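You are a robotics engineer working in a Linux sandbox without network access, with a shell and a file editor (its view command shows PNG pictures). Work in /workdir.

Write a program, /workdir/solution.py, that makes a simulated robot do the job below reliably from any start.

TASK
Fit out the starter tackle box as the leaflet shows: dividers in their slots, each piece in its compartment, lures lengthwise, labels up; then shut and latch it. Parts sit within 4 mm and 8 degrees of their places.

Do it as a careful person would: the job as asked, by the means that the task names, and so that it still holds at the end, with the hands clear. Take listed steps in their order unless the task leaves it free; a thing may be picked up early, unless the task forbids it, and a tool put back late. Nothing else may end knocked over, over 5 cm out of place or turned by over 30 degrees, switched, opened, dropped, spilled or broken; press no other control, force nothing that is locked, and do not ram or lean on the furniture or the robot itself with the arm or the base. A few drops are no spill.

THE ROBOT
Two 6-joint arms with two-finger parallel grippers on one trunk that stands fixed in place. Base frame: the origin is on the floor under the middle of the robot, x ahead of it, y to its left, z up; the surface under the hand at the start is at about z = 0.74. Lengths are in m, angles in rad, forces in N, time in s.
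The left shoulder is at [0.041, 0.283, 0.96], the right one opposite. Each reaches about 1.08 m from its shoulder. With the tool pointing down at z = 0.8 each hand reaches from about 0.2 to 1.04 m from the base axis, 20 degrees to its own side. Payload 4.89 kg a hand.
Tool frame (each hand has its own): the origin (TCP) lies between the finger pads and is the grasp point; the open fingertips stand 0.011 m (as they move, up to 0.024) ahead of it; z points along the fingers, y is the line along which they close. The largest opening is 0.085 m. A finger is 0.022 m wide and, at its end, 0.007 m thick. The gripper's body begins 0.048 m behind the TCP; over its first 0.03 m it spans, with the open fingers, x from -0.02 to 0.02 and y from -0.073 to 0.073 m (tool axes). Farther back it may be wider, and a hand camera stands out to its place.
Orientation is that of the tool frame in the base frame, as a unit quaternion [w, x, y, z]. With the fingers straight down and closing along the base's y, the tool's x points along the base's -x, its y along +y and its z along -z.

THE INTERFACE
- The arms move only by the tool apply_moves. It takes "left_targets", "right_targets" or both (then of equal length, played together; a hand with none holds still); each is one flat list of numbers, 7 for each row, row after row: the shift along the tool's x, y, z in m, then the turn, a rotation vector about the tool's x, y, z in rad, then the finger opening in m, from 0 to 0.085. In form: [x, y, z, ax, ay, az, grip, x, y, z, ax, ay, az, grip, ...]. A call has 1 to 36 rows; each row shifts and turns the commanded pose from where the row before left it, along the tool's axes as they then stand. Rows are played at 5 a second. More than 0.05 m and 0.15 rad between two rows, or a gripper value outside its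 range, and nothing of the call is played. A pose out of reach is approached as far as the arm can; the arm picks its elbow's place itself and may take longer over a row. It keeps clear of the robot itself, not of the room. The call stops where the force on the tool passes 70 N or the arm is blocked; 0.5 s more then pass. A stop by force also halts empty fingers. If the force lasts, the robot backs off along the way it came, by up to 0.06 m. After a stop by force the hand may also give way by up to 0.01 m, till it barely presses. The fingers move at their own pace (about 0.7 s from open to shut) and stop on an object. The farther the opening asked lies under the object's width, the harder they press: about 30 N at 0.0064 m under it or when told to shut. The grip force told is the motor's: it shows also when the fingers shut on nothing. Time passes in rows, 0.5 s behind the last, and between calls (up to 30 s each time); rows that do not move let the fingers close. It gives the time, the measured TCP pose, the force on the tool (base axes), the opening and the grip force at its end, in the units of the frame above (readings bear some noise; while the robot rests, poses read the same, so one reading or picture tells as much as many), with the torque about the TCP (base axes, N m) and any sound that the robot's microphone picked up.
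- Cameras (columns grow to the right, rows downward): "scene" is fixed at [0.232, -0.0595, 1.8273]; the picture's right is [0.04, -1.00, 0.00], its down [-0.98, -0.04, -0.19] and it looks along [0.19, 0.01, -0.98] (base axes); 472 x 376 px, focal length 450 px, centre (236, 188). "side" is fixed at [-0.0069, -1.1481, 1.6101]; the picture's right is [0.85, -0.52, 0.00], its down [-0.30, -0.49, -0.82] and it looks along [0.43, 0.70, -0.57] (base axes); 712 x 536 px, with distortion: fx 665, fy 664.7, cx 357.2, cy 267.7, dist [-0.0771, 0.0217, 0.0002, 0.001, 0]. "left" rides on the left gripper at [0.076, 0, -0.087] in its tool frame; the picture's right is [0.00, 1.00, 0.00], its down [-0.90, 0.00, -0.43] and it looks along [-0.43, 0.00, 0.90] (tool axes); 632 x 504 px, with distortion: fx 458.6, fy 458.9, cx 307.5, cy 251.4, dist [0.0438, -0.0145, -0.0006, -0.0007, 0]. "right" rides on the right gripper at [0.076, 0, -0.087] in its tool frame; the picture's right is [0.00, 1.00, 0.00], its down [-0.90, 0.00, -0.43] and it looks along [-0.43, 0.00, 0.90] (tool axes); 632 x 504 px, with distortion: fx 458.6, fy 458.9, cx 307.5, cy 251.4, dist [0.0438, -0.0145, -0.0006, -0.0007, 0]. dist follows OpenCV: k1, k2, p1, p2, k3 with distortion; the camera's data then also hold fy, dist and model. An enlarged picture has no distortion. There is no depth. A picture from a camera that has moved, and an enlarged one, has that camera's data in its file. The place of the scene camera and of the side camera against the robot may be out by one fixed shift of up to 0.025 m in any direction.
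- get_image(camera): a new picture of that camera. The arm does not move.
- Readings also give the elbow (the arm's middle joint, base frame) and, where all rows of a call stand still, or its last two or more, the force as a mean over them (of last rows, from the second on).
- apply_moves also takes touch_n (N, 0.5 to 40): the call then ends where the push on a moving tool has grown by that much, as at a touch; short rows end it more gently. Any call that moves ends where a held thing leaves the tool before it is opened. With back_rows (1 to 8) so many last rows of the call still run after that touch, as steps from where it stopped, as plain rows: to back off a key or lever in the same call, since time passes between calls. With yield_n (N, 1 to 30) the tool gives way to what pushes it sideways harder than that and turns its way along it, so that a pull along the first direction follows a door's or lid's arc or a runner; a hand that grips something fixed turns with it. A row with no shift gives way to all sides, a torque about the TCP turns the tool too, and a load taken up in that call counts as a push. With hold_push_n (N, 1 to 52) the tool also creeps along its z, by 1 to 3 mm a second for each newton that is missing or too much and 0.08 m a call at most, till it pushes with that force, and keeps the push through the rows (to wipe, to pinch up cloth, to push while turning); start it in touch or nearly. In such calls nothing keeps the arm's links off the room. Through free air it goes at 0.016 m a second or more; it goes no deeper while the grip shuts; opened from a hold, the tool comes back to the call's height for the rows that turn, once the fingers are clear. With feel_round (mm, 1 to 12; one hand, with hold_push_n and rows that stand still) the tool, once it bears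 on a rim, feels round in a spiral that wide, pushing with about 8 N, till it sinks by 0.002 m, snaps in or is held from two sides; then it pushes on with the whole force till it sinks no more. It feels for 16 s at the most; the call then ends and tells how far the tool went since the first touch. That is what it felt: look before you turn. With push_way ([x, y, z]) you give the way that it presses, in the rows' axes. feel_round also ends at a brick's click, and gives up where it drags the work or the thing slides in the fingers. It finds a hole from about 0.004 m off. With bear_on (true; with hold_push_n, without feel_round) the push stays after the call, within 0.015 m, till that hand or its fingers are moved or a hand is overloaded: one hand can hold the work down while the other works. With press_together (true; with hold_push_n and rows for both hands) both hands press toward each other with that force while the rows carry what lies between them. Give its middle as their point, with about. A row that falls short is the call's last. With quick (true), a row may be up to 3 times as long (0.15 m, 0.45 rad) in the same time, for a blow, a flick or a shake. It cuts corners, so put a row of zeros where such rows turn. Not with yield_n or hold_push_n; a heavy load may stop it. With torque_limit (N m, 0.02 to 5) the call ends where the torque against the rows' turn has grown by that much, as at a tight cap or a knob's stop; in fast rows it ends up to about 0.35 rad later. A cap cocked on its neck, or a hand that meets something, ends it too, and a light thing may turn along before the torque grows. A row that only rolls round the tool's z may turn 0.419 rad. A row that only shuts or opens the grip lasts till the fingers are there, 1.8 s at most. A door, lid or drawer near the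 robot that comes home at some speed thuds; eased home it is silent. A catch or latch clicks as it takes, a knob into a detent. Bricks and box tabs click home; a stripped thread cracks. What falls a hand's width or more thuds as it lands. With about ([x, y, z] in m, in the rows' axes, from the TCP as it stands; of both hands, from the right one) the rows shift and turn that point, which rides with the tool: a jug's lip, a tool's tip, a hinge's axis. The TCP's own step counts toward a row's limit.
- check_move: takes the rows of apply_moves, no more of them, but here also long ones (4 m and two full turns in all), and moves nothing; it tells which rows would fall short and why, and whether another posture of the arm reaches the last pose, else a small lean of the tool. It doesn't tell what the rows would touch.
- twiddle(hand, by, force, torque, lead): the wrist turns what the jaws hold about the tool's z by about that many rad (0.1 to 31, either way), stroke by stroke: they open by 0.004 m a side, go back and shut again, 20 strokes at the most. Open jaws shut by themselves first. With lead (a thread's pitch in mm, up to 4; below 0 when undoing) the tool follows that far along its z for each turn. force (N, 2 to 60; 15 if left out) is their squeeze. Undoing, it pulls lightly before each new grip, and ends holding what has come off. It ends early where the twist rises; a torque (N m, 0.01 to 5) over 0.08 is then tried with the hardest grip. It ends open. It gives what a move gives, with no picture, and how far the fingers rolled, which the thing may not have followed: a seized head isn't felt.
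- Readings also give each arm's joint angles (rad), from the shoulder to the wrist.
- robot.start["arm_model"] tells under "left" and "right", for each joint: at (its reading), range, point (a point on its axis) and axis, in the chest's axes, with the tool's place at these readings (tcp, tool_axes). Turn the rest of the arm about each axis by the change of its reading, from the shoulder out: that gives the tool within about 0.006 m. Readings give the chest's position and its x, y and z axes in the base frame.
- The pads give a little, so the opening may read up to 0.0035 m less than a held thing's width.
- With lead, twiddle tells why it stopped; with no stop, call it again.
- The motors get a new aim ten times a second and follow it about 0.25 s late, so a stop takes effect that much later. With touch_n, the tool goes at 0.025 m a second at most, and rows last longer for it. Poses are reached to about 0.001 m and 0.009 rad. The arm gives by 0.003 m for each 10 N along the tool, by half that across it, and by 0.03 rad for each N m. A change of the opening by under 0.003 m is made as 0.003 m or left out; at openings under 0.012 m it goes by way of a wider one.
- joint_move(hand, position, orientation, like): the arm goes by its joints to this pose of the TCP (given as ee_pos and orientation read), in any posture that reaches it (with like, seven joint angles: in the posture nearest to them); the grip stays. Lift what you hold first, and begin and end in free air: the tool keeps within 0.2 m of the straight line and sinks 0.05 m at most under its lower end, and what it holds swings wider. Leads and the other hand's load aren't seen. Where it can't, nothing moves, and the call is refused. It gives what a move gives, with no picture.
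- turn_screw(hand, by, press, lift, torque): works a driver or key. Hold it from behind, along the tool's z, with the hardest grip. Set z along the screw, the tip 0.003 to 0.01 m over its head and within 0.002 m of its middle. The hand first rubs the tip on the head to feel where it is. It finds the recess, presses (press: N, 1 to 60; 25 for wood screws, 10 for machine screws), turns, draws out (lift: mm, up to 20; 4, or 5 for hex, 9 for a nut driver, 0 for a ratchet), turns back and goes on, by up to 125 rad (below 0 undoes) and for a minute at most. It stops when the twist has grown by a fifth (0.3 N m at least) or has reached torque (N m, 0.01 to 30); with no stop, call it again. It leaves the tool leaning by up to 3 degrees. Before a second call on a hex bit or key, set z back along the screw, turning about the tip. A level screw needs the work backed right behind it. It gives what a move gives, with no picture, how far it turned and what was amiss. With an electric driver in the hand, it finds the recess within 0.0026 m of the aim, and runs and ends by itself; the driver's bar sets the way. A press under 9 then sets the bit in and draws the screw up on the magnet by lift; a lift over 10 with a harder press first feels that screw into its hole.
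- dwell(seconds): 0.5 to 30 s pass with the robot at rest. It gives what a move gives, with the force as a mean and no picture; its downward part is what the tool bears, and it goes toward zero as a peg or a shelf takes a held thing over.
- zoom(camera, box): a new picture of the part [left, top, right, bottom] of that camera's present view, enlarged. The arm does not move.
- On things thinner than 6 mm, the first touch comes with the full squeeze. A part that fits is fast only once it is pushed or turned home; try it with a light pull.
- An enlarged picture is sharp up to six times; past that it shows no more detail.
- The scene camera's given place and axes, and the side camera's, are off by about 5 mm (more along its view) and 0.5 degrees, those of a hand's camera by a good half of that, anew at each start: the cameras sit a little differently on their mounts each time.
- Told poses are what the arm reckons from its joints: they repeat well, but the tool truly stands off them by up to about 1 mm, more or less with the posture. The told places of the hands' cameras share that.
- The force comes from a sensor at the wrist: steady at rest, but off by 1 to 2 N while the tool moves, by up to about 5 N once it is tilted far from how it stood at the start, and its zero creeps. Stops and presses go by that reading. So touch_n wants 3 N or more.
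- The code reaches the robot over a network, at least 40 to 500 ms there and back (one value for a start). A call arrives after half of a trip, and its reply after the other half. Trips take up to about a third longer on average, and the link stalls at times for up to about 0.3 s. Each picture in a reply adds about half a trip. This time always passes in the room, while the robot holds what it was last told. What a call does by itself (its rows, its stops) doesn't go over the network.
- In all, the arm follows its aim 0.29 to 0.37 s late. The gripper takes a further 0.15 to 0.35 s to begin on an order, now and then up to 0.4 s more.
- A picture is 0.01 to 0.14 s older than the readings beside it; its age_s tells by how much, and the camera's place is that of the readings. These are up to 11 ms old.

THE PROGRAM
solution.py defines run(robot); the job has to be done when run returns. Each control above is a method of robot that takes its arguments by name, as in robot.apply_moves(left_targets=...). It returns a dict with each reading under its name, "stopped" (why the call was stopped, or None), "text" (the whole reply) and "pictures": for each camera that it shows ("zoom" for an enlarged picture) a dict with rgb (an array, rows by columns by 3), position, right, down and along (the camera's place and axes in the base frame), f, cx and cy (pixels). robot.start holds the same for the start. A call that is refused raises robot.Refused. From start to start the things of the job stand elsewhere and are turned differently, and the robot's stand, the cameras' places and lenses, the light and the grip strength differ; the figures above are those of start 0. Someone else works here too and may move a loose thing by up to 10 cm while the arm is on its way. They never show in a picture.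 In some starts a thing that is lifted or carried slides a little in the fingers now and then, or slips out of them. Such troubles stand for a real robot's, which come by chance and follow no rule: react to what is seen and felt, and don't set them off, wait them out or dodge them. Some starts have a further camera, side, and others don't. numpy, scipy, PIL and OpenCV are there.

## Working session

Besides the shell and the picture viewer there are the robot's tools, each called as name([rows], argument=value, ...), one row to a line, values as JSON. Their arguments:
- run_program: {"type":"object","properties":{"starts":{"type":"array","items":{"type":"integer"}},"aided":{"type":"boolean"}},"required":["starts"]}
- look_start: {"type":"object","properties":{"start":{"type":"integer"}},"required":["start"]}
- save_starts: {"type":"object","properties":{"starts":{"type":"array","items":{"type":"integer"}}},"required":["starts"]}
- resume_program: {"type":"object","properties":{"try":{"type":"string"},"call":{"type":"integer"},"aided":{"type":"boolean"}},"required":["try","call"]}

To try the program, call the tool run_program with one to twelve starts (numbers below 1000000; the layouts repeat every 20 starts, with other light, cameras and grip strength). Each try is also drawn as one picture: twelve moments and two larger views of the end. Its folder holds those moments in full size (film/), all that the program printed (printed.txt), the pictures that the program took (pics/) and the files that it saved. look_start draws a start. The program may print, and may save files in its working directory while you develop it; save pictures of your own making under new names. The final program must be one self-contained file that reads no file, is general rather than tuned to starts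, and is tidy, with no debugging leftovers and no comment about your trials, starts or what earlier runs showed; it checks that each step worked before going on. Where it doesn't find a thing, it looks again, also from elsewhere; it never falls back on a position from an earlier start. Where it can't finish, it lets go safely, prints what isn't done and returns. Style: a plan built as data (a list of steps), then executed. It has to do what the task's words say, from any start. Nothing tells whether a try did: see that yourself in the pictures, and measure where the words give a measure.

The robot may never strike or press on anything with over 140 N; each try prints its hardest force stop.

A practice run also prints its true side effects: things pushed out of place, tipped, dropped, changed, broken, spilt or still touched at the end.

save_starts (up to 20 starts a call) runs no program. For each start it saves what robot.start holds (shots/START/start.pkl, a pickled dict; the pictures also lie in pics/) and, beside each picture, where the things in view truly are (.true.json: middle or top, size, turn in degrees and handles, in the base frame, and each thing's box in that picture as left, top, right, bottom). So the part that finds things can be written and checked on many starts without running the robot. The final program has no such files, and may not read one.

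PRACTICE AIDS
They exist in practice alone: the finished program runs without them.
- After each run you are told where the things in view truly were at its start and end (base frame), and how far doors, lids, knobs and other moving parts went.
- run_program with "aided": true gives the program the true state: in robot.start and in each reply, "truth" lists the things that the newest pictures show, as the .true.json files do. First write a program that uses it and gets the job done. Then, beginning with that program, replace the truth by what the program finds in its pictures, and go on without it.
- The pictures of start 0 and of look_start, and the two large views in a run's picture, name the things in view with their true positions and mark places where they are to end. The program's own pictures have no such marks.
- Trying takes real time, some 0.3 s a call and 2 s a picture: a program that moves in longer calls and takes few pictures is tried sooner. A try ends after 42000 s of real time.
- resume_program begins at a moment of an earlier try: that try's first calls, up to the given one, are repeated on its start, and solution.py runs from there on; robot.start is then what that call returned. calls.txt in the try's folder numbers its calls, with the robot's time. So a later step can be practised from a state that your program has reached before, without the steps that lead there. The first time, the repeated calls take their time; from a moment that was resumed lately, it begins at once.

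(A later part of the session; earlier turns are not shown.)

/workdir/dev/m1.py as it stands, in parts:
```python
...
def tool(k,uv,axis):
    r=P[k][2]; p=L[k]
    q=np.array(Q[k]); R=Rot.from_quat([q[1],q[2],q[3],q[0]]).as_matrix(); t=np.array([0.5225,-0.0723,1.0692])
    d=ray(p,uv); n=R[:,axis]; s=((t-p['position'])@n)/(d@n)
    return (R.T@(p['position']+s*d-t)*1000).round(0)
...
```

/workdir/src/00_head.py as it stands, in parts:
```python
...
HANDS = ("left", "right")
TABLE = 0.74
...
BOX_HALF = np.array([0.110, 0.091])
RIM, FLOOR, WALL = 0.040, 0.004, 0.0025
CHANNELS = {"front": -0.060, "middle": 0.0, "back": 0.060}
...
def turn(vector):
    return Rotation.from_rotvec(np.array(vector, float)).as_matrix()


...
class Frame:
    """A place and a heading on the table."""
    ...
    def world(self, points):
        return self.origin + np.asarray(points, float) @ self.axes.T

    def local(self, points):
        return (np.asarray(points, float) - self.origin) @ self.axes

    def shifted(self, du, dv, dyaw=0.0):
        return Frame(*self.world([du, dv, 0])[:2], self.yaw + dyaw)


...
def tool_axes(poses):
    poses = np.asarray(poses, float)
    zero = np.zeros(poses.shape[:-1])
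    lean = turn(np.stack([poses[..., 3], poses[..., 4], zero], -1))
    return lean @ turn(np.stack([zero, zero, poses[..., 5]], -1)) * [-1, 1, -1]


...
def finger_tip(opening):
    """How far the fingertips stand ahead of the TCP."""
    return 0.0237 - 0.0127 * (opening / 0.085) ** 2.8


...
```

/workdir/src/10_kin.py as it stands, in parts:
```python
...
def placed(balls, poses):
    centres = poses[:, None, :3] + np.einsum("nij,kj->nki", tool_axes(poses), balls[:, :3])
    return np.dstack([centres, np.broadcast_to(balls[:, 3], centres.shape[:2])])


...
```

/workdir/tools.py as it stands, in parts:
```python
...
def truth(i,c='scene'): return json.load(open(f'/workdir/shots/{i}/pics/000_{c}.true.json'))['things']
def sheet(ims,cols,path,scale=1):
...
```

run_program(starts=[21,22,23,24], aided=true)

```text
start 21: the program ran to its end; ended at 63 s after 39 calls; force stops 0; side effects: none; picture: runs/008_start21/film.png
truly, at the start (base frame, m): starter tackle box middle [0.661, -0.011, 0.76], turned 4.0 degrees; divider middle [0.554, 0.315, 0.762], turned -58.0 degrees; divider middle [0.572, 0.286, 0.762], turned -58.0 degrees; divider middle [0.59, 0.257, 0.762], turned -58.0 degrees; divider middle [0.608, 0.229, 0.762], turned -58.0 degrees; divider middle [0.626, 0.2, 0.762], turned -58.0 degrees; divider middle [0.644, 0.171, 0.762], turned -58.0 degrees; leader spool middle [0.5, 0.013, 0.749], turned 80.0 degrees; popper middle [0.391, -0.331, 0.749], turned 132.0 degrees; split shot tin middle [0.377, 0.075, 0.75], turned -130.0 degrees; bead jar middle [0.322, 0.194, 0.754], turned 3.0 degrees; bobber middle [0.624, -0.285, 0.756], turned 32.0 degrees; crankbait middle [0.394, -0.024, 0.748], turned 174.0 degrees; crankbait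 middle [0.492, -0.069, 0.748], turned -112.0 degrees; cannonball sinker middle [0.528, -0.387, 0.753], turned 5.0 degrees; hook tin middle [0.427, 0.2, 0.75], turned 143.0 degrees
truly, at the end (base frame, m): starter tackle box middle [0.661, -0.011, 0.76], turned 4.0 degrees; divider middle [0.554, 0.315, 0.762], turned -58.0 degrees; divider middle [0.572, 0.286, 0.762], turned -58.0 degrees; divider middle [0.59, 0.257, 0.762], turned -58.0 degrees; divider middle [0.608, 0.229, 0.762], turned -58.0 degrees; divider middle [0.626, 0.2, 0.762], turned -58.0 degrees; divider middle [0.644, 0.171, 0.762], turned -58.0 degrees; leader spool middle [0.5, 0.013, 0.749], turned 80.0 degrees; popper middle [0.391, -0.331, 0.749], turned 132.0 degrees; split shot tin middle [0.377, 0.075, 0.75], turned -130.0 degrees; bead jar middle [0.322, 0.194, 0.754], turned 3.0 degrees; bobber middle [0.624, -0.285, 0.756], turned 32.0 degrees; crankbait middle [0.394, -0.024, 0.748], turned 174.0 degrees; crankbait middle [0.492, -0.069, 0.748], turned -112.0 degrees; cannonball sinker middle [0.528, -0.387, 0.753], turned 5.0 degrees; hook tin middle [0.427, 0.2, 0.75], turned 143.0 degrees
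None [array([0., 0., 0., 0., 0., 0.]), array([0., 0., 0., 0., 0., 0.])]
None [array([0., 0., 0., 0., 0., 0.]), array([0., 0., 0., 0., 0., 0.])]
None [array([0., 0., 0., 0., 0., 0.]), array([0., 0., 0., 0., 0., 0.])]
None [array([0., 0., 0., 0., 0., 0.]), array([0., 0., 0., 0., 0., 0.])]

start 22: the program ran to its end; ended at 70 s after 37 calls; force stops 0; side effects: none; picture: runs/008_start22/film.png
truly, at the start (base frame, m): starter tackle box middle [0.63, -0.043, 0.76], turned 149.0 degrees; divider middle [0.607, 0.323, 0.762], turned -67.0 degrees; divider middle [0.62, 0.292, 0.762], turned -67.0 degrees; divider middle [0.633, 0.26, 0.762], turned -67.0 degrees; divider middle [0.646, 0.229, 0.762], turned -67.0 degrees; divider middle [0.659, 0.198, 0.762], turned -67.0 degrees; divider middle [0.673, 0.166, 0.762], turned -67.0 degrees; leader spool middle [0.505, 0.289, 0.749], turned 148.0 degrees; popper middle [0.424, -0.368, 0.749], turned 89.0 degrees; split shot tin middle [0.476, 0.15, 0.75], turned 20.0 degrees; bead jar middle [0.439, -0.015, 0.754], turned 52.0 degrees; bobber middle [0.623, -0.246, 0.756], turned -64.0 degrees; crankbait middle [0.792, -0.301, 0.748], turned 79.0 degrees; crankbait middle [0.622, -0.455, 0.748], turned -119.0 degrees; cannonball sinker middle [0.502, -0.281, 0.753], turned -169.0 degrees; hook tin middle [0.858, 0.213, 0.75], turned 55.0 degrees
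truly, at the end (base frame, m): starter tackle box middle [0.63, -0.043, 0.76], turned 149.0 degrees; divider middle [0.607, 0.323, 0.762], turned -67.0 degrees; divider middle [0.62, 0.292, 0.762], turned -67.0 degrees; divider middle [0.633, 0.26, 0.762], turned -67.0 degrees; divider middle [0.646, 0.229, 0.762], turned -67.0 degrees; divider middle [0.659, 0.198, 0.762], turned -67.0 degrees; divider middle [0.673, 0.166, 0.762], turned -67.0 degrees; leader spool middle [0.505, 0.289, 0.749], turned 148.0 degrees; popper middle [0.424, -0.368, 0.749], turned 89.0 degrees; split shot tin middle [0.476, 0.15, 0.75], turned 20.0 degrees; bead jar middle [0.439, -0.015, 0.754], turned 52.0 degrees; bobber middle [0.623, -0.246, 0.756], turned -64.0 degrees; crankbait middle [0.792, -0.301, 0.748], turned 79.0 degrees; crankbait middle [0.622, -0.455, 0.748], turned -119.0 degrees; cannonball sinker middle [0.502, -0.281, 0.753], turned -169.0 degrees; hook tin middle [0.858, 0.213, 0.75], turned 55.0 degrees
None [array([0., 0., 0., 0., 0., 0.]), array([0., 0., 0., 0., 0., 0.])]
None [array([0., 0., 0., 0., 0., 0.]), array([0., 0., 0., 0., 0., 0.])]
None [array([0., 0., 0., 0., 0., 0.]), array([0., 0., 0., 0., 0., 0.])]
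None [array([0., 0., 0., 0., 0., 0.]), array([0., 0., 0., 0., 0., 0.])]
no clear way for the left hand

start 23: the program ran to its end; ended at 61 s after 39 calls; force stops 0; side effects: none; picture: runs/008_start23/film.png
truly, at the start (base frame, m): starter tackle box middle [0.584, -0.101, 0.76], turned -139.0 degrees; divider middle [0.697, 0.253, 0.762], turned -89.0 degrees; divider middle [0.698, 0.219, 0.762], turned -89.0 degrees; divider middle [0.699, 0.185, 0.762], turned -89.0 degrees; divider middle [0.699, 0.151, 0.762], turned -89.0 degrees; divider middle [0.7, 0.117, 0.762], turned -89.0 degrees; divider middle [0.701, 0.083, 0.762], turned -89.0 degrees; leader spool middle [0.795, 0.178, 0.749], turned 86.0 degrees; popper middle [0.566, -0.284, 0.749], turned 173.0 degrees; split shot tin middle [0.694, 0.315, 0.75], turned 168.0 degrees; bead jar middle [0.53, 0.283, 0.754], turned -19.0 degrees; bobber middle [0.799, -0.016, 0.756], turned -32.0 degrees; crankbait middle [0.701, -0.535, 0.748], turned -73.0 degrees; crankbait middle [0.498, -0.391, 0.748], turned 54.0 degrees; cannonball sinker middle [0.431, -0.37, 0.753], turned -168.0 degrees; hook tin middle [0.511, 0.143, 0.75], turned -140.0 degrees
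truly, at the end (base frame, m): starter tackle box middle [0.584, -0.101, 0.76], turned -139.0 degrees; divider middle [0.697, 0.253, 0.762], turned -89.0 degrees; divider middle [0.698, 0.219, 0.762], turned -89.0 degrees; divider middle [0.699, 0.185, 0.762], turned -89.0 degrees; divider middle [0.699, 0.151, 0.762], turned -89.0 degrees; divider middle [0.7, 0.117, 0.762], turned -89.0 degrees; divider middle [0.701, 0.083, 0.762], turned -89.0 degrees; leader spool middle [0.795, 0.178, 0.749], turned 86.0 degrees; popper middle [0.566, -0.284, 0.749], turned 173.0 degrees; split shot tin middle [0.694, 0.315, 0.75], turned 168.0 degrees; bead jar middle [0.53, 0.283, 0.754], turned -19.0 degrees; bobber middle [0.799, -0.016, 0.756], turned -32.0 degrees; crankbait middle [0.701, -0.535, 0.748], turned -73.0 degrees; crankbait middle [0.498, -0.391, 0.748], turned 54.0 degrees; cannonball sinker middle [0.431, -0.37, 0.753], turned -168.0 degrees; hook tin middle [0.511, 0.143, 0.75], turned -140.0 degrees
None [array([0., 0., 0., 0., 0., 0.]), array([0., 0., 0., 0., 0., 0.])]
None [array([0., 0., 0., 0., 0., 0.]), array([0., 0., 0., 0., 0., 0.])]
None [array([0., 0., 0., 0., 0., 0.]), array([0., 0., 0., 0., 0., 0.])]
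None [array([0., 0., 0., 0., 0., 0.]), array([0., 0., 0., 0., 0., 0.])]

start 24: the program ran to its end; ended at 66 s after 39 calls; force stops 0; side effects: none; picture: runs/008_start24/film.png
truly, at the start (base frame, m): starter tackle box middle [0.493, -0.057, 0.76], turned -179.0 degrees; divider middle [0.48, 0.3, 0.762], turned -101.0 degrees; divider middle [0.473, 0.267, 0.762], turned -101.0 degrees; divider middle [0.467, 0.233, 0.762], turned -101.0 degrees; divider middle [0.46, 0.2, 0.762], turned -101.0 degrees; divider middle [0.453, 0.166, 0.762], turned -101.0 degrees; divider middle [0.447, 0.133, 0.762], turned -101.0 degrees; leader spool middle [0.38, 0.393, 0.749], turned -64.0 degrees; popper middle [0.549, -0.394, 0.749], turned -132.0 degrees; split shot tin middle [0.63, 0.413, 0.75], turned 7.0 degrees; bead jar middle [0.325, 0.234, 0.754], turned 35.0 degrees; bobber middle [0.332, -0.135, 0.756], turned 113.0 degrees; crankbait middle [0.354, -0.219, 0.748], turned -113.0 degrees; crankbait middle [0.303, 0.014, 0.748], turned -155.0 degrees; cannonball sinker middle [0.336, -0.339, 0.753], turned -179.0 degrees; hook tin middle [0.326, 0.146, 0.75], turned 17.0 degrees
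truly, at the end (base frame, m): starter tackle box middle [0.493, -0.057, 0.76], turned -179.0 degrees; divider middle [0.48, 0.3, 0.762], turned -101.0 degrees; divider middle [0.473, 0.267, 0.762], turned -101.0 degrees; divider middle [0.467, 0.233, 0.762], turned -101.0 degrees; divider middle [0.46, 0.2, 0.762], turned -101.0 degrees; divider middle [0.453, 0.166, 0.762], turned -101.0 degrees; divider middle [0.447, 0.133, 0.762], turned -101.0 degrees; leader spool middle [0.38, 0.393, 0.749], turned -64.0 degrees; popper middle [0.549, -0.394, 0.749], turned -132.0 degrees; split shot tin middle [0.63, 0.413, 0.75], turned 7.0 degrees; bead jar middle [0.325, 0.234, 0.754], turned 35.0 degrees; bobber middle [0.332, -0.135, 0.756], turned 113.0 degrees; crankbait middle [0.354, -0.219, 0.748], turned -113.0 degrees; crankbait middle [0.303, 0.014, 0.748], turned -155.0 degrees; cannonball sinker middle [0.336, -0.339, 0.753], turned -179.0 degrees; hook tin middle [0.326, 0.146, 0.75], turned 17.0 degrees
None [array([0., 0., 0., 0., 0., 0.]), array([0., 0., 0., 0., 0., 0.])]
None [array([0., 0., 0., 0., 0., 0.]), array([0., 0., 0., 0., 0., 0.])]
None [array([0., 0., 0., 0., 0., 0.]), array([0., 0., 0., 0., 0., 0.])]
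None [array([0., 0., 0., 0., 0., 0.]), array([0., 0., 0., 0., 0., 0.])]
```

```bash
ls /workdir/runs; df -h /workdir | tail -1
```

```text
002_start5
003_start0
004_start0
005_start0
006_start0
007_start0
008_start21
008_start22
008_start23
008_start24
/dev/vda        252G  1.7G   80G   3% /
```

```bash
cd /workdir
cat >> tools.py <<'E'
import glob
def logs(pat):
    return {int(f.split('start')[1].split('/')[0]):pickle.load(open(f,'rb')) for f in sorted(glob.glob(f'/workdir/runs/{pat}_start*/log.pkl'))}
def src(*names):
    fs=sorted(glob.glob('/workdir/src/*.py'))
    return ''.join(open(f).read() for f in fs if not names or any(f.split('/')[-1].startswith(n) for n in names))
E
python3 -c "
from tools import *
L=logs('008')
sheet([e['pic']['rgb'] for e in L[21][:8]]+[e['pic']['rgb'] for e in L[24][8:12]]+[L[s][i]['pic']['rgb'] for s,i in((21,10),(22,16),(23,13),(23,17))],4,'v/a.png',.7)
"
```

```text
(no output)
```

View /workdir/v/a.png

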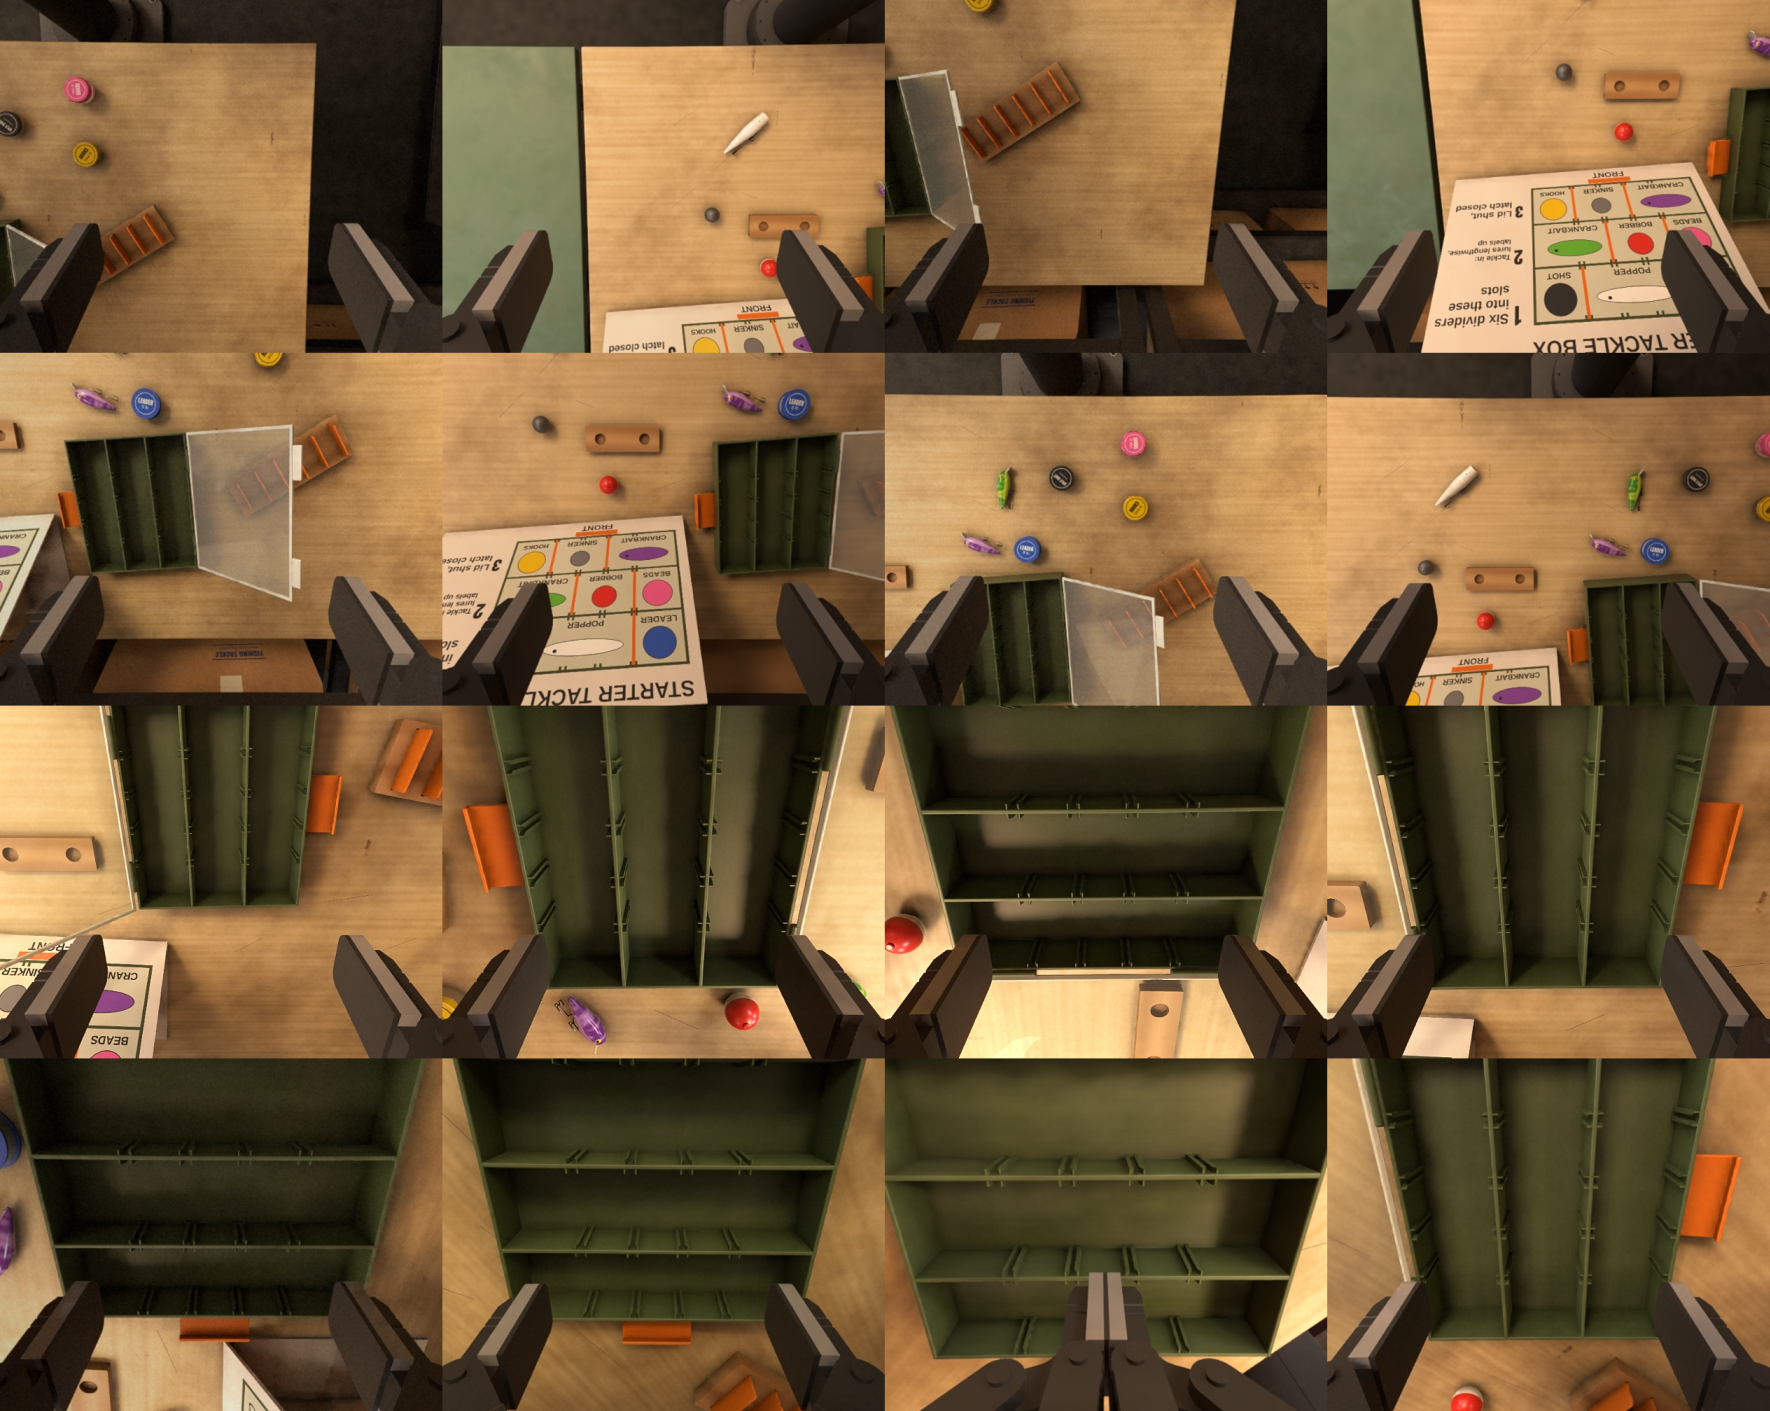

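```bash
cd /workdir; cat > src/20_picture.py <<'E'
# ---------------------------------------------------------------- pictures

class Picture:
    """A hand camera's picture. `fix` corrects the camera's told place: a shift and a
    turn in its own axes. The hand itself, and what it holds, is masked out."""

    def __init__(self, data, tool, opening, fix=np.zeros(6), load=np.zeros((0, 4))):
        self.data, self.tool = data, tool
        self.told = np.array(data["position"]), np.c_[data["right"], data["down"], data["along"]]
        self.lens = np.array(data.get("dist", np.zeros(5)), float)
        self.focal = np.array([data["f"], data.get("fy", data["f"])])
        self.middle = np.array([data["cx"], data["cy"]])
        self.logs = np.log(cv2.GaussianBlur(data["rgb"].astype(np.float32), (0, 0), 0.7) + 6)
        self.correct(np.zeros(6))
        self.free = np.ones(self.logs.shape[:2], np.float32)
        self.hide(np.r_[finger_outline(opening), load])
        self.correct(fix)

    def correct(self, fix):
        self.position = self.told[0] + self.told[1] @ fix[:3]
        self.axes = self.told[1] @ turn(fix[3:])

    def hide(self, balls):
        for ball in placed(balls, self.tool[None])[0]:
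            depth = (ball[:3] - self.position) @ self.axes[:, 2]
            if depth > 0.03:
                u, v = self.project(ball[:3])
                radius = 1.15 * self.focal[0] * ball[3] / depth
                cv2.circle(self.free, (int(u), int(v)), int(radius) + 2, 0, -1)

    def project(self, points):
        seen = (np.asarray(points) - self.position) @ self.axes
        x, y = np.moveaxis(seen[..., :2] / np.maximum(seen[..., 2:], 1e-3), -1, 0)
        k1, k2, p1, p2, k3 = self.lens
        r = np.minimum(x * x + y * y, 1.5)
        gain = 1 + r * (k1 + r * (k2 + r * k3))
        bent = np.stack([x * gain + 2 * p1 * x * y + p2 * (r + 2 * x * x),
                         y * gain + 2 * p2 * x * y + p1 * (r + 2 * y * y)], -1)
        return self.middle + self.focal * bent

    def rays(self, pixels):
        matrix = np.array([[self.focal[0], 0, self.middle[0]], [0, self.focal[1], self.middle[1]],
                           [0, 0, 1]])
        flat = cv2.undistortPoints(np.array(pixels, float).reshape(-1, 1, 2), matrix, self.lens)
        return np.c_[flat[:, 0], np.ones(len(flat))] @ self.axes.T

    def slide(self, points, z):
        """Where the lines of sight through the points cross the level z."""
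        sight = np.asarray(points) - self.position
        return self.position + sight * ((z - self.position[2]) / sight[..., 2])[..., None]

    def sample(self, points):
        """Log colours at the points, and whether each one is in view."""
        pixels = self.project(points).astype(np.float32)
        shape = pixels.shape[:-1]
        pixels = np.resize(pixels, (-(-pixels.size // 1024), 512, 2))
        colours = cv2.remap(self.logs, pixels, None, cv2.INTER_LINEAR, borderMode=cv2.BORDER_REPLICATE)
        free = cv2.remap(self.free, pixels, None, cv2.INTER_LINEAR)
        count = int(np.prod(shape))
        return (colours.reshape(-1, 3)[:count].reshape(*shape, 3),
                free.ravel()[:count].reshape(shape) > 0.99)


def finger_outline(opening):
    """Balls that hide the fingers from the hand's own camera."""
    half, tip = opening / 2, finger_tip(opening)
    balls = [(x, s * (half + 0.004), tip - z, 0.0065) for s in (-1, 1)
             for x in (-0.008, 0, 0.008) for z in np.arange(0.003, 0.04, 0.005)]
    balls += [(0.004, s * (half + y), tip - z, 0.011) for s in (-1, 1)
              for y, z in ((0.007, 0.028), (0.010, 0.040), (0.022, 0.044), (0.028, 0.054))]
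    return np.array(balls)


def grid(half_u, half_v, step, z):
    """Points of a level raster; the first index runs along u, the second along v."""
    u, v = (np.arange(-round(half / step), round(half / step) + 1) * step
            for half in (half_u, half_v))
    return np.stack(np.broadcast_arrays(u[:, None], v[None], z), -1)


def peak_offset(values, index):
    """Where between the samples a peak lies."""
    a, b, c = values[index - 1:index + 2]
    return 0.5 * (a - c) / min(a - 2 * b + c, -1e-9)


E
cat > dev/t_box.py <<'E'
import sys; sys.path.insert(0,'/workdir')
import tools; exec(tools.src())
L=tools.logs('008'); ims=[]
for s,i in((21,10),(22,16),(23,13),(24,10),(24,9),(21,17)):
    e=L[s][i]; p=Picture(e['pic'],e['tool'],e['gap'])
    b=[t for t in tools.truth(s%20) if 'box' in t['name']][0]; box=Frame(*b['centre'][:2],np.radians(b['yaw']))
    c,ok=p.sample(box.world(grid(.12,.1,.0004,RIM)))
    im=np.clip((c-2.3)/3*255,0,255).astype(np.uint8); im[~ok]//=2
    ims.append(im.transpose(1,0,2)[::-1])
tools.sheet(ims,3,'v/a.png')
E
python3 dev/t_box.py
```

```text
(no output)
```

View /workdir/v/a.png

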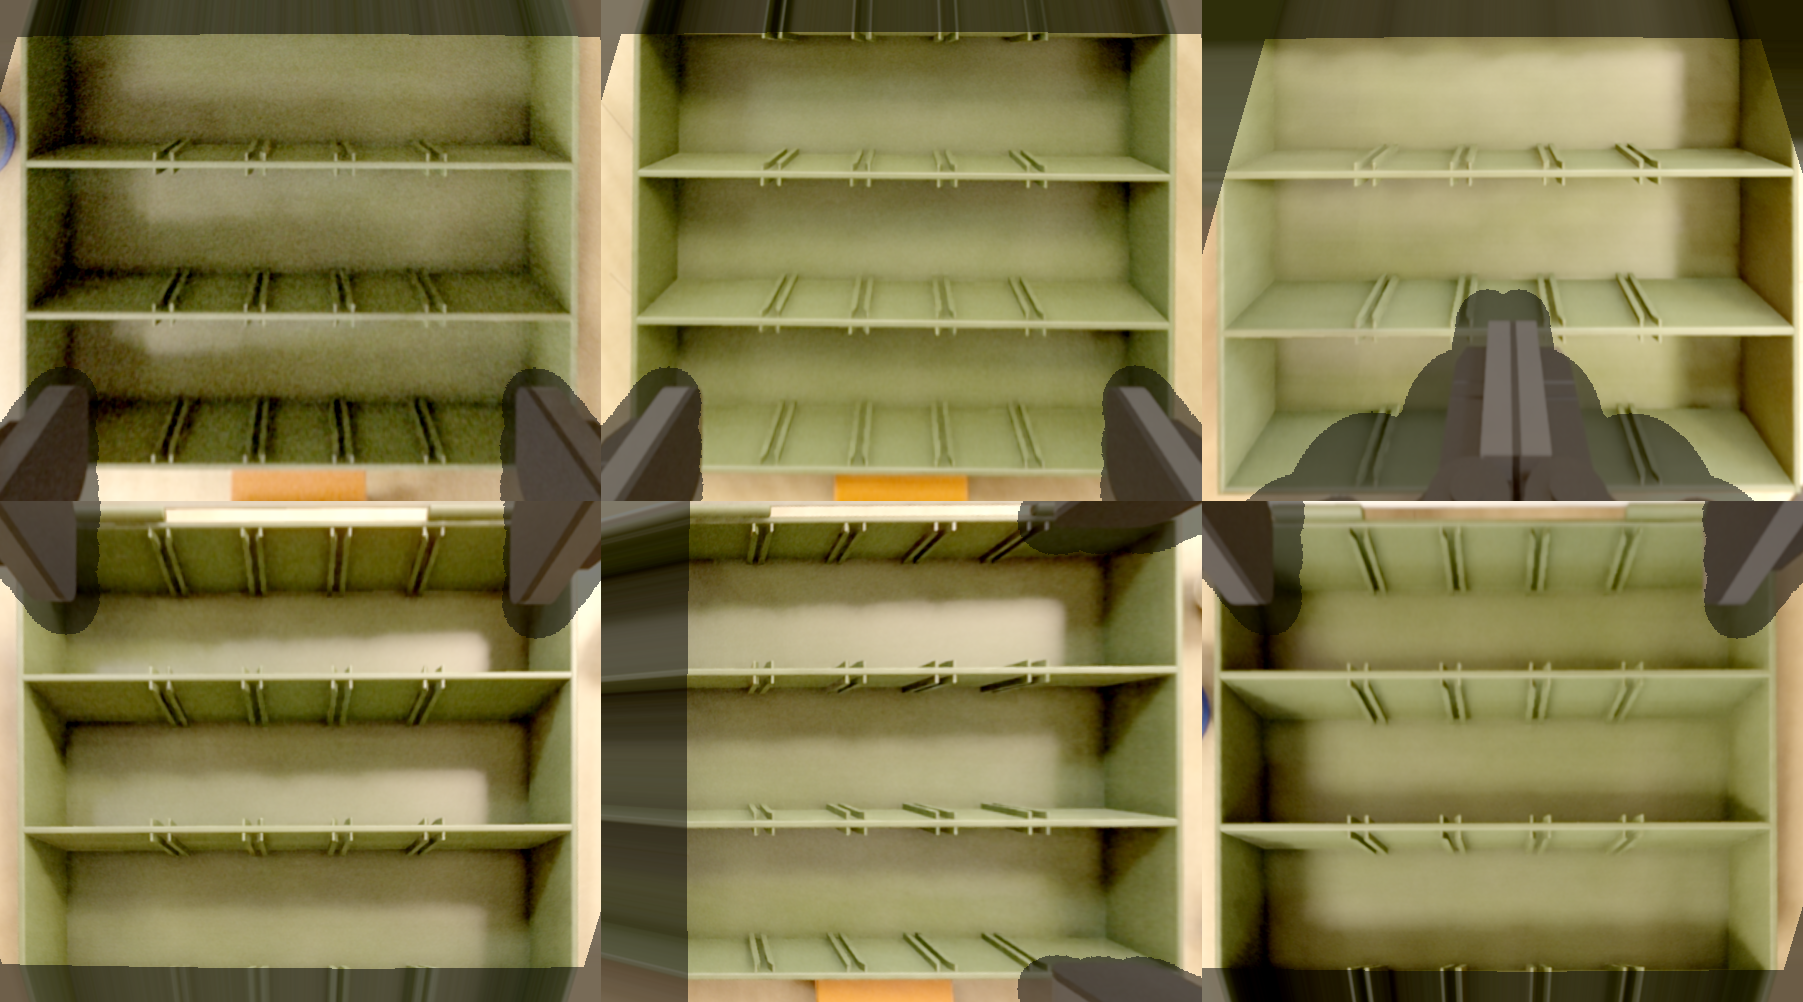

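```bash
cd /workdir; cat > src/22_box.py <<'E'
# ---------------------------------------------------------------- seeing the box

def rim_edges():
    """Short pieces of the rim's edges: u, v, the normal away from the wall, and whether
    the edge is part of the box's outline."""
    half_u, half_v = BOX_HALF
    edges = []
    for u in (-0.099, -0.089, -0.079, -0.069, -0.041, -0.031, -0.005):
        for x, s in product((u, -u), (-1, 1)):
            edges += [(x, v + s * WALL / 2, 0, s, False) for v in (-0.03, 0.03)]
            edges.append((x, s * (half_v - WALL), 0, -s, False))
            if s < 0 or abs(x) < 0.04:
                edges.append((x, s * half_v, 0, s, True))
    for v, shift, s in product(CHANNELS.values(), (-0.020, -0.010, 0, 0.010, 0.020), (-1, 1)):
        edges += [(s * (half_u - WALL), v + shift, -s, 0, False), (s * half_u, v + shift, s, 0, True)]
    edges = np.array(edges, float)
    level = np.zeros(len(edges))
    return np.c_[edges[:, :2], level + RIM], np.c_[edges[:, 2:4], level], edges[:, 4] > 0


RIM_POINTS, RIM_NORMALS, RIM_OUTER = rim_edges()


def trace_rim(picture, box, search=0.012, scales=(1.0,)):
    """Finds the rim's edges near where `box` puts them: (edge numbers, pixels, weights)."""
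    step = 0.0002
    offsets = np.arange(-search - 0.012, search + 0.012, step)
    tangents = np.cross(RIM_NORMALS, [0, 0, 1])
    points = (RIM_POINTS[:, None, None] + offsets[:, None, None] * RIM_NORMALS[:, None, None]
              + np.linspace(-0.004, 0.004, 11)[:, None] * tangents[:, None, None])
    colours, free = picture.sample(box.world(points))
    slopes = ndimage.gaussian_filter1d(colours.mean(2), 1.5, axis=1, order=1) * 5
    outline = 1.5 * (slopes[..., 0] - slopes[..., 1]) + 0.5 * slopes[..., 1]
    response = np.where(RIM_OUTER[:, None], outline, -slopes[..., 1])
    facing = ((box.local(picture.position) - RIM_POINTS) * RIM_NORMALS).sum(1) > -0.003
    visible = ndimage.minimum_filter1d(free.all(2), 9, axis=1) & ~(RIM_OUTER & facing)[:, None]
    response = np.where(visible, response, 0)
    soft = ndimage.gaussian_filter1d(np.clip(response, -0.1, 0.25), 1.5, axis=1)

    lever = (np.cross([0, 0, 1], RIM_POINTS) * RIM_NORMALS).sum(1)
    radial = (RIM_POINTS * RIM_NORMALS).sum(1)
    shifts = np.arange(-search, search, step)
    number = np.arange(len(lever))
    best = (-np.inf, None)
    for yaw, scale in product(np.arange(-0.07, 0.071, 0.005), scales):
        expected = yaw * lever + (scale - 1) * radial
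        total = 0
        for axis in (0, 1):
            tried = expected + shifts[:, None] * RIM_NORMALS[:, axis]
            index = np.clip(np.round((tried - offsets[0]) / step).astype(int), 0, len(offsets) - 1)
            scores = soft[number, index] @ abs(RIM_NORMALS[:, axis])
            expected = expected + shifts[scores.argmax()] * RIM_NORMALS[:, axis]
            total += scores.max()
        if total > best[0]:
            best = total, expected

    found, places, weights = [], [], []
    for k, centre in enumerate(np.round((best[1] - offsets[0]) / step).astype(int)):
        if 6 <= centre < len(offsets) - 6 and visible[k, centre - 6:centre + 7].all():
            index = centre - 5 + response[k, centre - 5:centre + 6].argmax()
            if abs(index - centre) < 5 and response[k, index] > 0.06:
                offset = offsets[index] + step * peak_offset(response[k], index)
                found.append(k)
                places.append(RIM_POINTS[k] + offset * RIM_NORMALS[k])
                weights.append(min(1.0, response[k, index] / 0.25))
    pixels = picture.project(box.world(np.reshape(places, (-1, 3))))
    return np.array(found, int), pixels, np.array(weights)


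def rim_errors(picture, trace, box):
    found, pixels, _ = trace
    seen = box.local(picture.slide(picture.position + picture.rays(pixels), TABLE + RIM))
    return ((seen - RIM_POINTS[found]) * RIM_NORMALS[found]).sum(1)


def fit_box(picture, box, search=0.012):
    """The box's pose from a picture that shows enough of its rim, else None."""
    for reach in (search, 0.003):
        trace = trace_rim(picture, box, reach)
        if len(trace[0]) < 20:
            return None
        fit = least_squares(lambda p: rim_errors(picture, trace, box.shifted(*p)) * trace[2] / 3e-4,
                            np.zeros(3), loss="cauchy", x_scale=[1e-3, 1e-3, 1e-2])
        box = box.shifted(*fit.x)
    good = trace[0][abs(rim_errors(picture, trace, box)) < 0.0006]
    across, along = (abs(RIM_NORMALS[good, :2]) > 0).sum(0)
    return box if across >= 5 and along >= 16 and len(good) > 0.6 * len(trace[0]) else None


def calibrate(pictures, box):
    """One camera's correction and the box's pose, from views of the box all round.
    Also gives the share of the edges that agree with them."""
    fix = np.zeros(6)
    spread = np.r_[0.004, 0.004, 0.006, [0.007] * 3]
    for search, scales in ((0.016, np.arange(0.94, 1.061, 0.005)), (0.006, (0.99, 0.995, 1, 1.005, 1.01)),
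                           (0.003, (1.0,))):
        traces = [trace_rim(picture, box, search, scales) for picture in pictures]
        views = [(p, trace) for p, trace in zip(pictures, traces) if len(trace[0]) >= 20]
        if len(views) < 3:
            return fix, box, 0.0

        def errors(values):
            for picture in pictures:
                picture.correct(values[:6])
            return np.concatenate([rim_errors(picture, trace, box.shifted(*values[6:]))
                                   for picture, trace in views])

        weights = np.concatenate([trace[2] for _, trace in views]) / 4e-4
        values = np.r_[fix, 0, 0, 0]
        for loss in ("soft_l1", "cauchy"):
            values = least_squares(lambda p: np.r_[errors(p) * weights, p[:6] / spread], values,
                                   loss=loss, x_scale=np.r_[spread, 0.004, 0.004, 0.02]).x
        agreeing = np.mean(abs(errors(values)) < 0.0007)
        fix, box = values[:6], box.shifted(*values[6:])
    return fix, box, agreeing


E
cat > dev/t_box.py <<'E'
import sys,time; sys.path.insert(0,'/workdir')
import tools; exec(tools.src())
np.set_printoptions(precision=2,suppress=True,linewidth=150)
L=tools.logs(sys.argv[1]); ims=[]; E=[]
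for s in L:
    b=[t for t in tools.truth(s%20) if 'box' in t['name']][0]; box0=Frame(*b['centre'][:2],np.radians(b['yaw']))
    for h in HANDS:
        P=[Picture(e['pic'],e['tool'],e['gap']) for e in L[s] if e['hand']==h and e['name'] in('cal','high')]
        t=time.time(); fix,box,ok=calibrate(P,box0.shifted(.003,-.002,.02))
        print(s,h,'fix',fix*1000,'box',(box.xy-box0.xy)*1000,'%.2f'%np.degrees(box.yaw-box0.yaw),'%.2f %.1fs'%(ok,time.time()-t),end=' ')
        D=[]
        for p in P:
            f=fit_box(p,box.shifted(.004,.005,.02)); D.append([np.nan]*3 if f is None else [*(f.xy-box.xy)*1000,np.degrees(f.yaw-box.yaw)])
            tr=trace_rim(p,box,.003); E+=list(zip(tr[0],rim_errors(p,tr,box)))
        print('dev',np.abs(D).max(0))
        e=[e for e in L[s] if e['hand']==h and e['name']=='closed'][0]; p=Picture(e['pic'],e['tool'],0,fix)
        g=grid(.008,.012,.0001,0); pts=np.stack([g[...,2]+.011,g[...,1],g[...,0]+.0237],-1)
        c,_=p.sample(p.tool[:3]+pts@tool_axes(p.tool).T); im=np.clip((c-2.3)/3*255,0,255).astype(np.uint8)[::-1].copy(); im[80,::3]=255; im[::3,120]=255; ims.append(im)
tools.sheet(ims,8,'v/a.png')
E=np.array(E); k=E[:,0].astype(int)
for nm,m in [('side outer',RIM_OUTER[k]&(RIM_NORMALS[k,0]!=0)),('side inner',~RIM_OUTER[k]&(RIM_NORMALS[k,0]!=0)),('fb outer',RIM_OUTER[k]&(RIM_NORMALS[k,1]!=0)),('fb inner',~RIM_OUTER[k]&(abs(RIM_POINTS[k,1])>.08)&(RIM_NORMALS[k,1]!=0)),('part in',(abs(RIM_POINTS[k,1])<.03)&(RIM_NORMALS[k,1]!=0)),('part out',(abs(abs(RIM_POINTS[k,1])-.031)<.001)&(RIM_NORMALS[k,1]!=0))]:
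    print(nm,m.sum(),'%.2f %.2f'%(np.median(E[m,1])*1000,np.std(E[m,1])*1000))
E
python3 dev/t_box.py 008
```

```text
21 left fix [-1.13  1.98  4.07 -2.43  3.67  2.97] box [-0.7   0.78] -0.36 0.95 2.3s dev [1.15 0.1  0.06]
21 right fix [-2.97 -0.7   4.11 -2.43  1.44  1.65] box [-0.26  0.47] 0.06 0.92 2.3s dev [1.23 0.04 0.05]
22 left fix [-0.51 -0.24 -0.18 -0.87  0.17  0.19] box [-0.07 -0.78] -0.50 0.96 1.7s dev [0.34 0.13 0.18]
22 right fix [-0.18  0.45 -2.57  2.69 -1.11  0.94] box [-0.64 -0.28] -0.56 0.91 2.1s dev [0.21 0.17 0.04]
23 left fix [-1.99 -0.3  10.12  3.8   1.81  5.53] box [-0.4  -0.23] -0.03 0.94 2.1s dev [0.65 0.25 0.04]
23 right fix [-0.03  2.26  3.49  2.5  -1.8   0.55] box [ 0.38 -0.25] 0.26 0.95 2.1s dev [0.8  0.4  0.08]
24 left fix [-1.32  1.13  4.14  4.91 -1.47  1.83] box [-0.51 -0.07] 0.12 0.94 2.2s dev [1.11 0.07 0.04]
24 right fix [-0.31 -1.01  8.23  0.84  3.01  1.1 ] box [-2.17 -0.6 ] 0.37 0.96 2.2s dev [0.75 0.05 0.05]
side outer 545 0.10 0.48
side inner 650 -0.00 0.43
fb outer 289 0.09 0.35
fb inner 532 0.01 0.38
part in 969 0.21 0.18
part out 962 0.16 0.24
```

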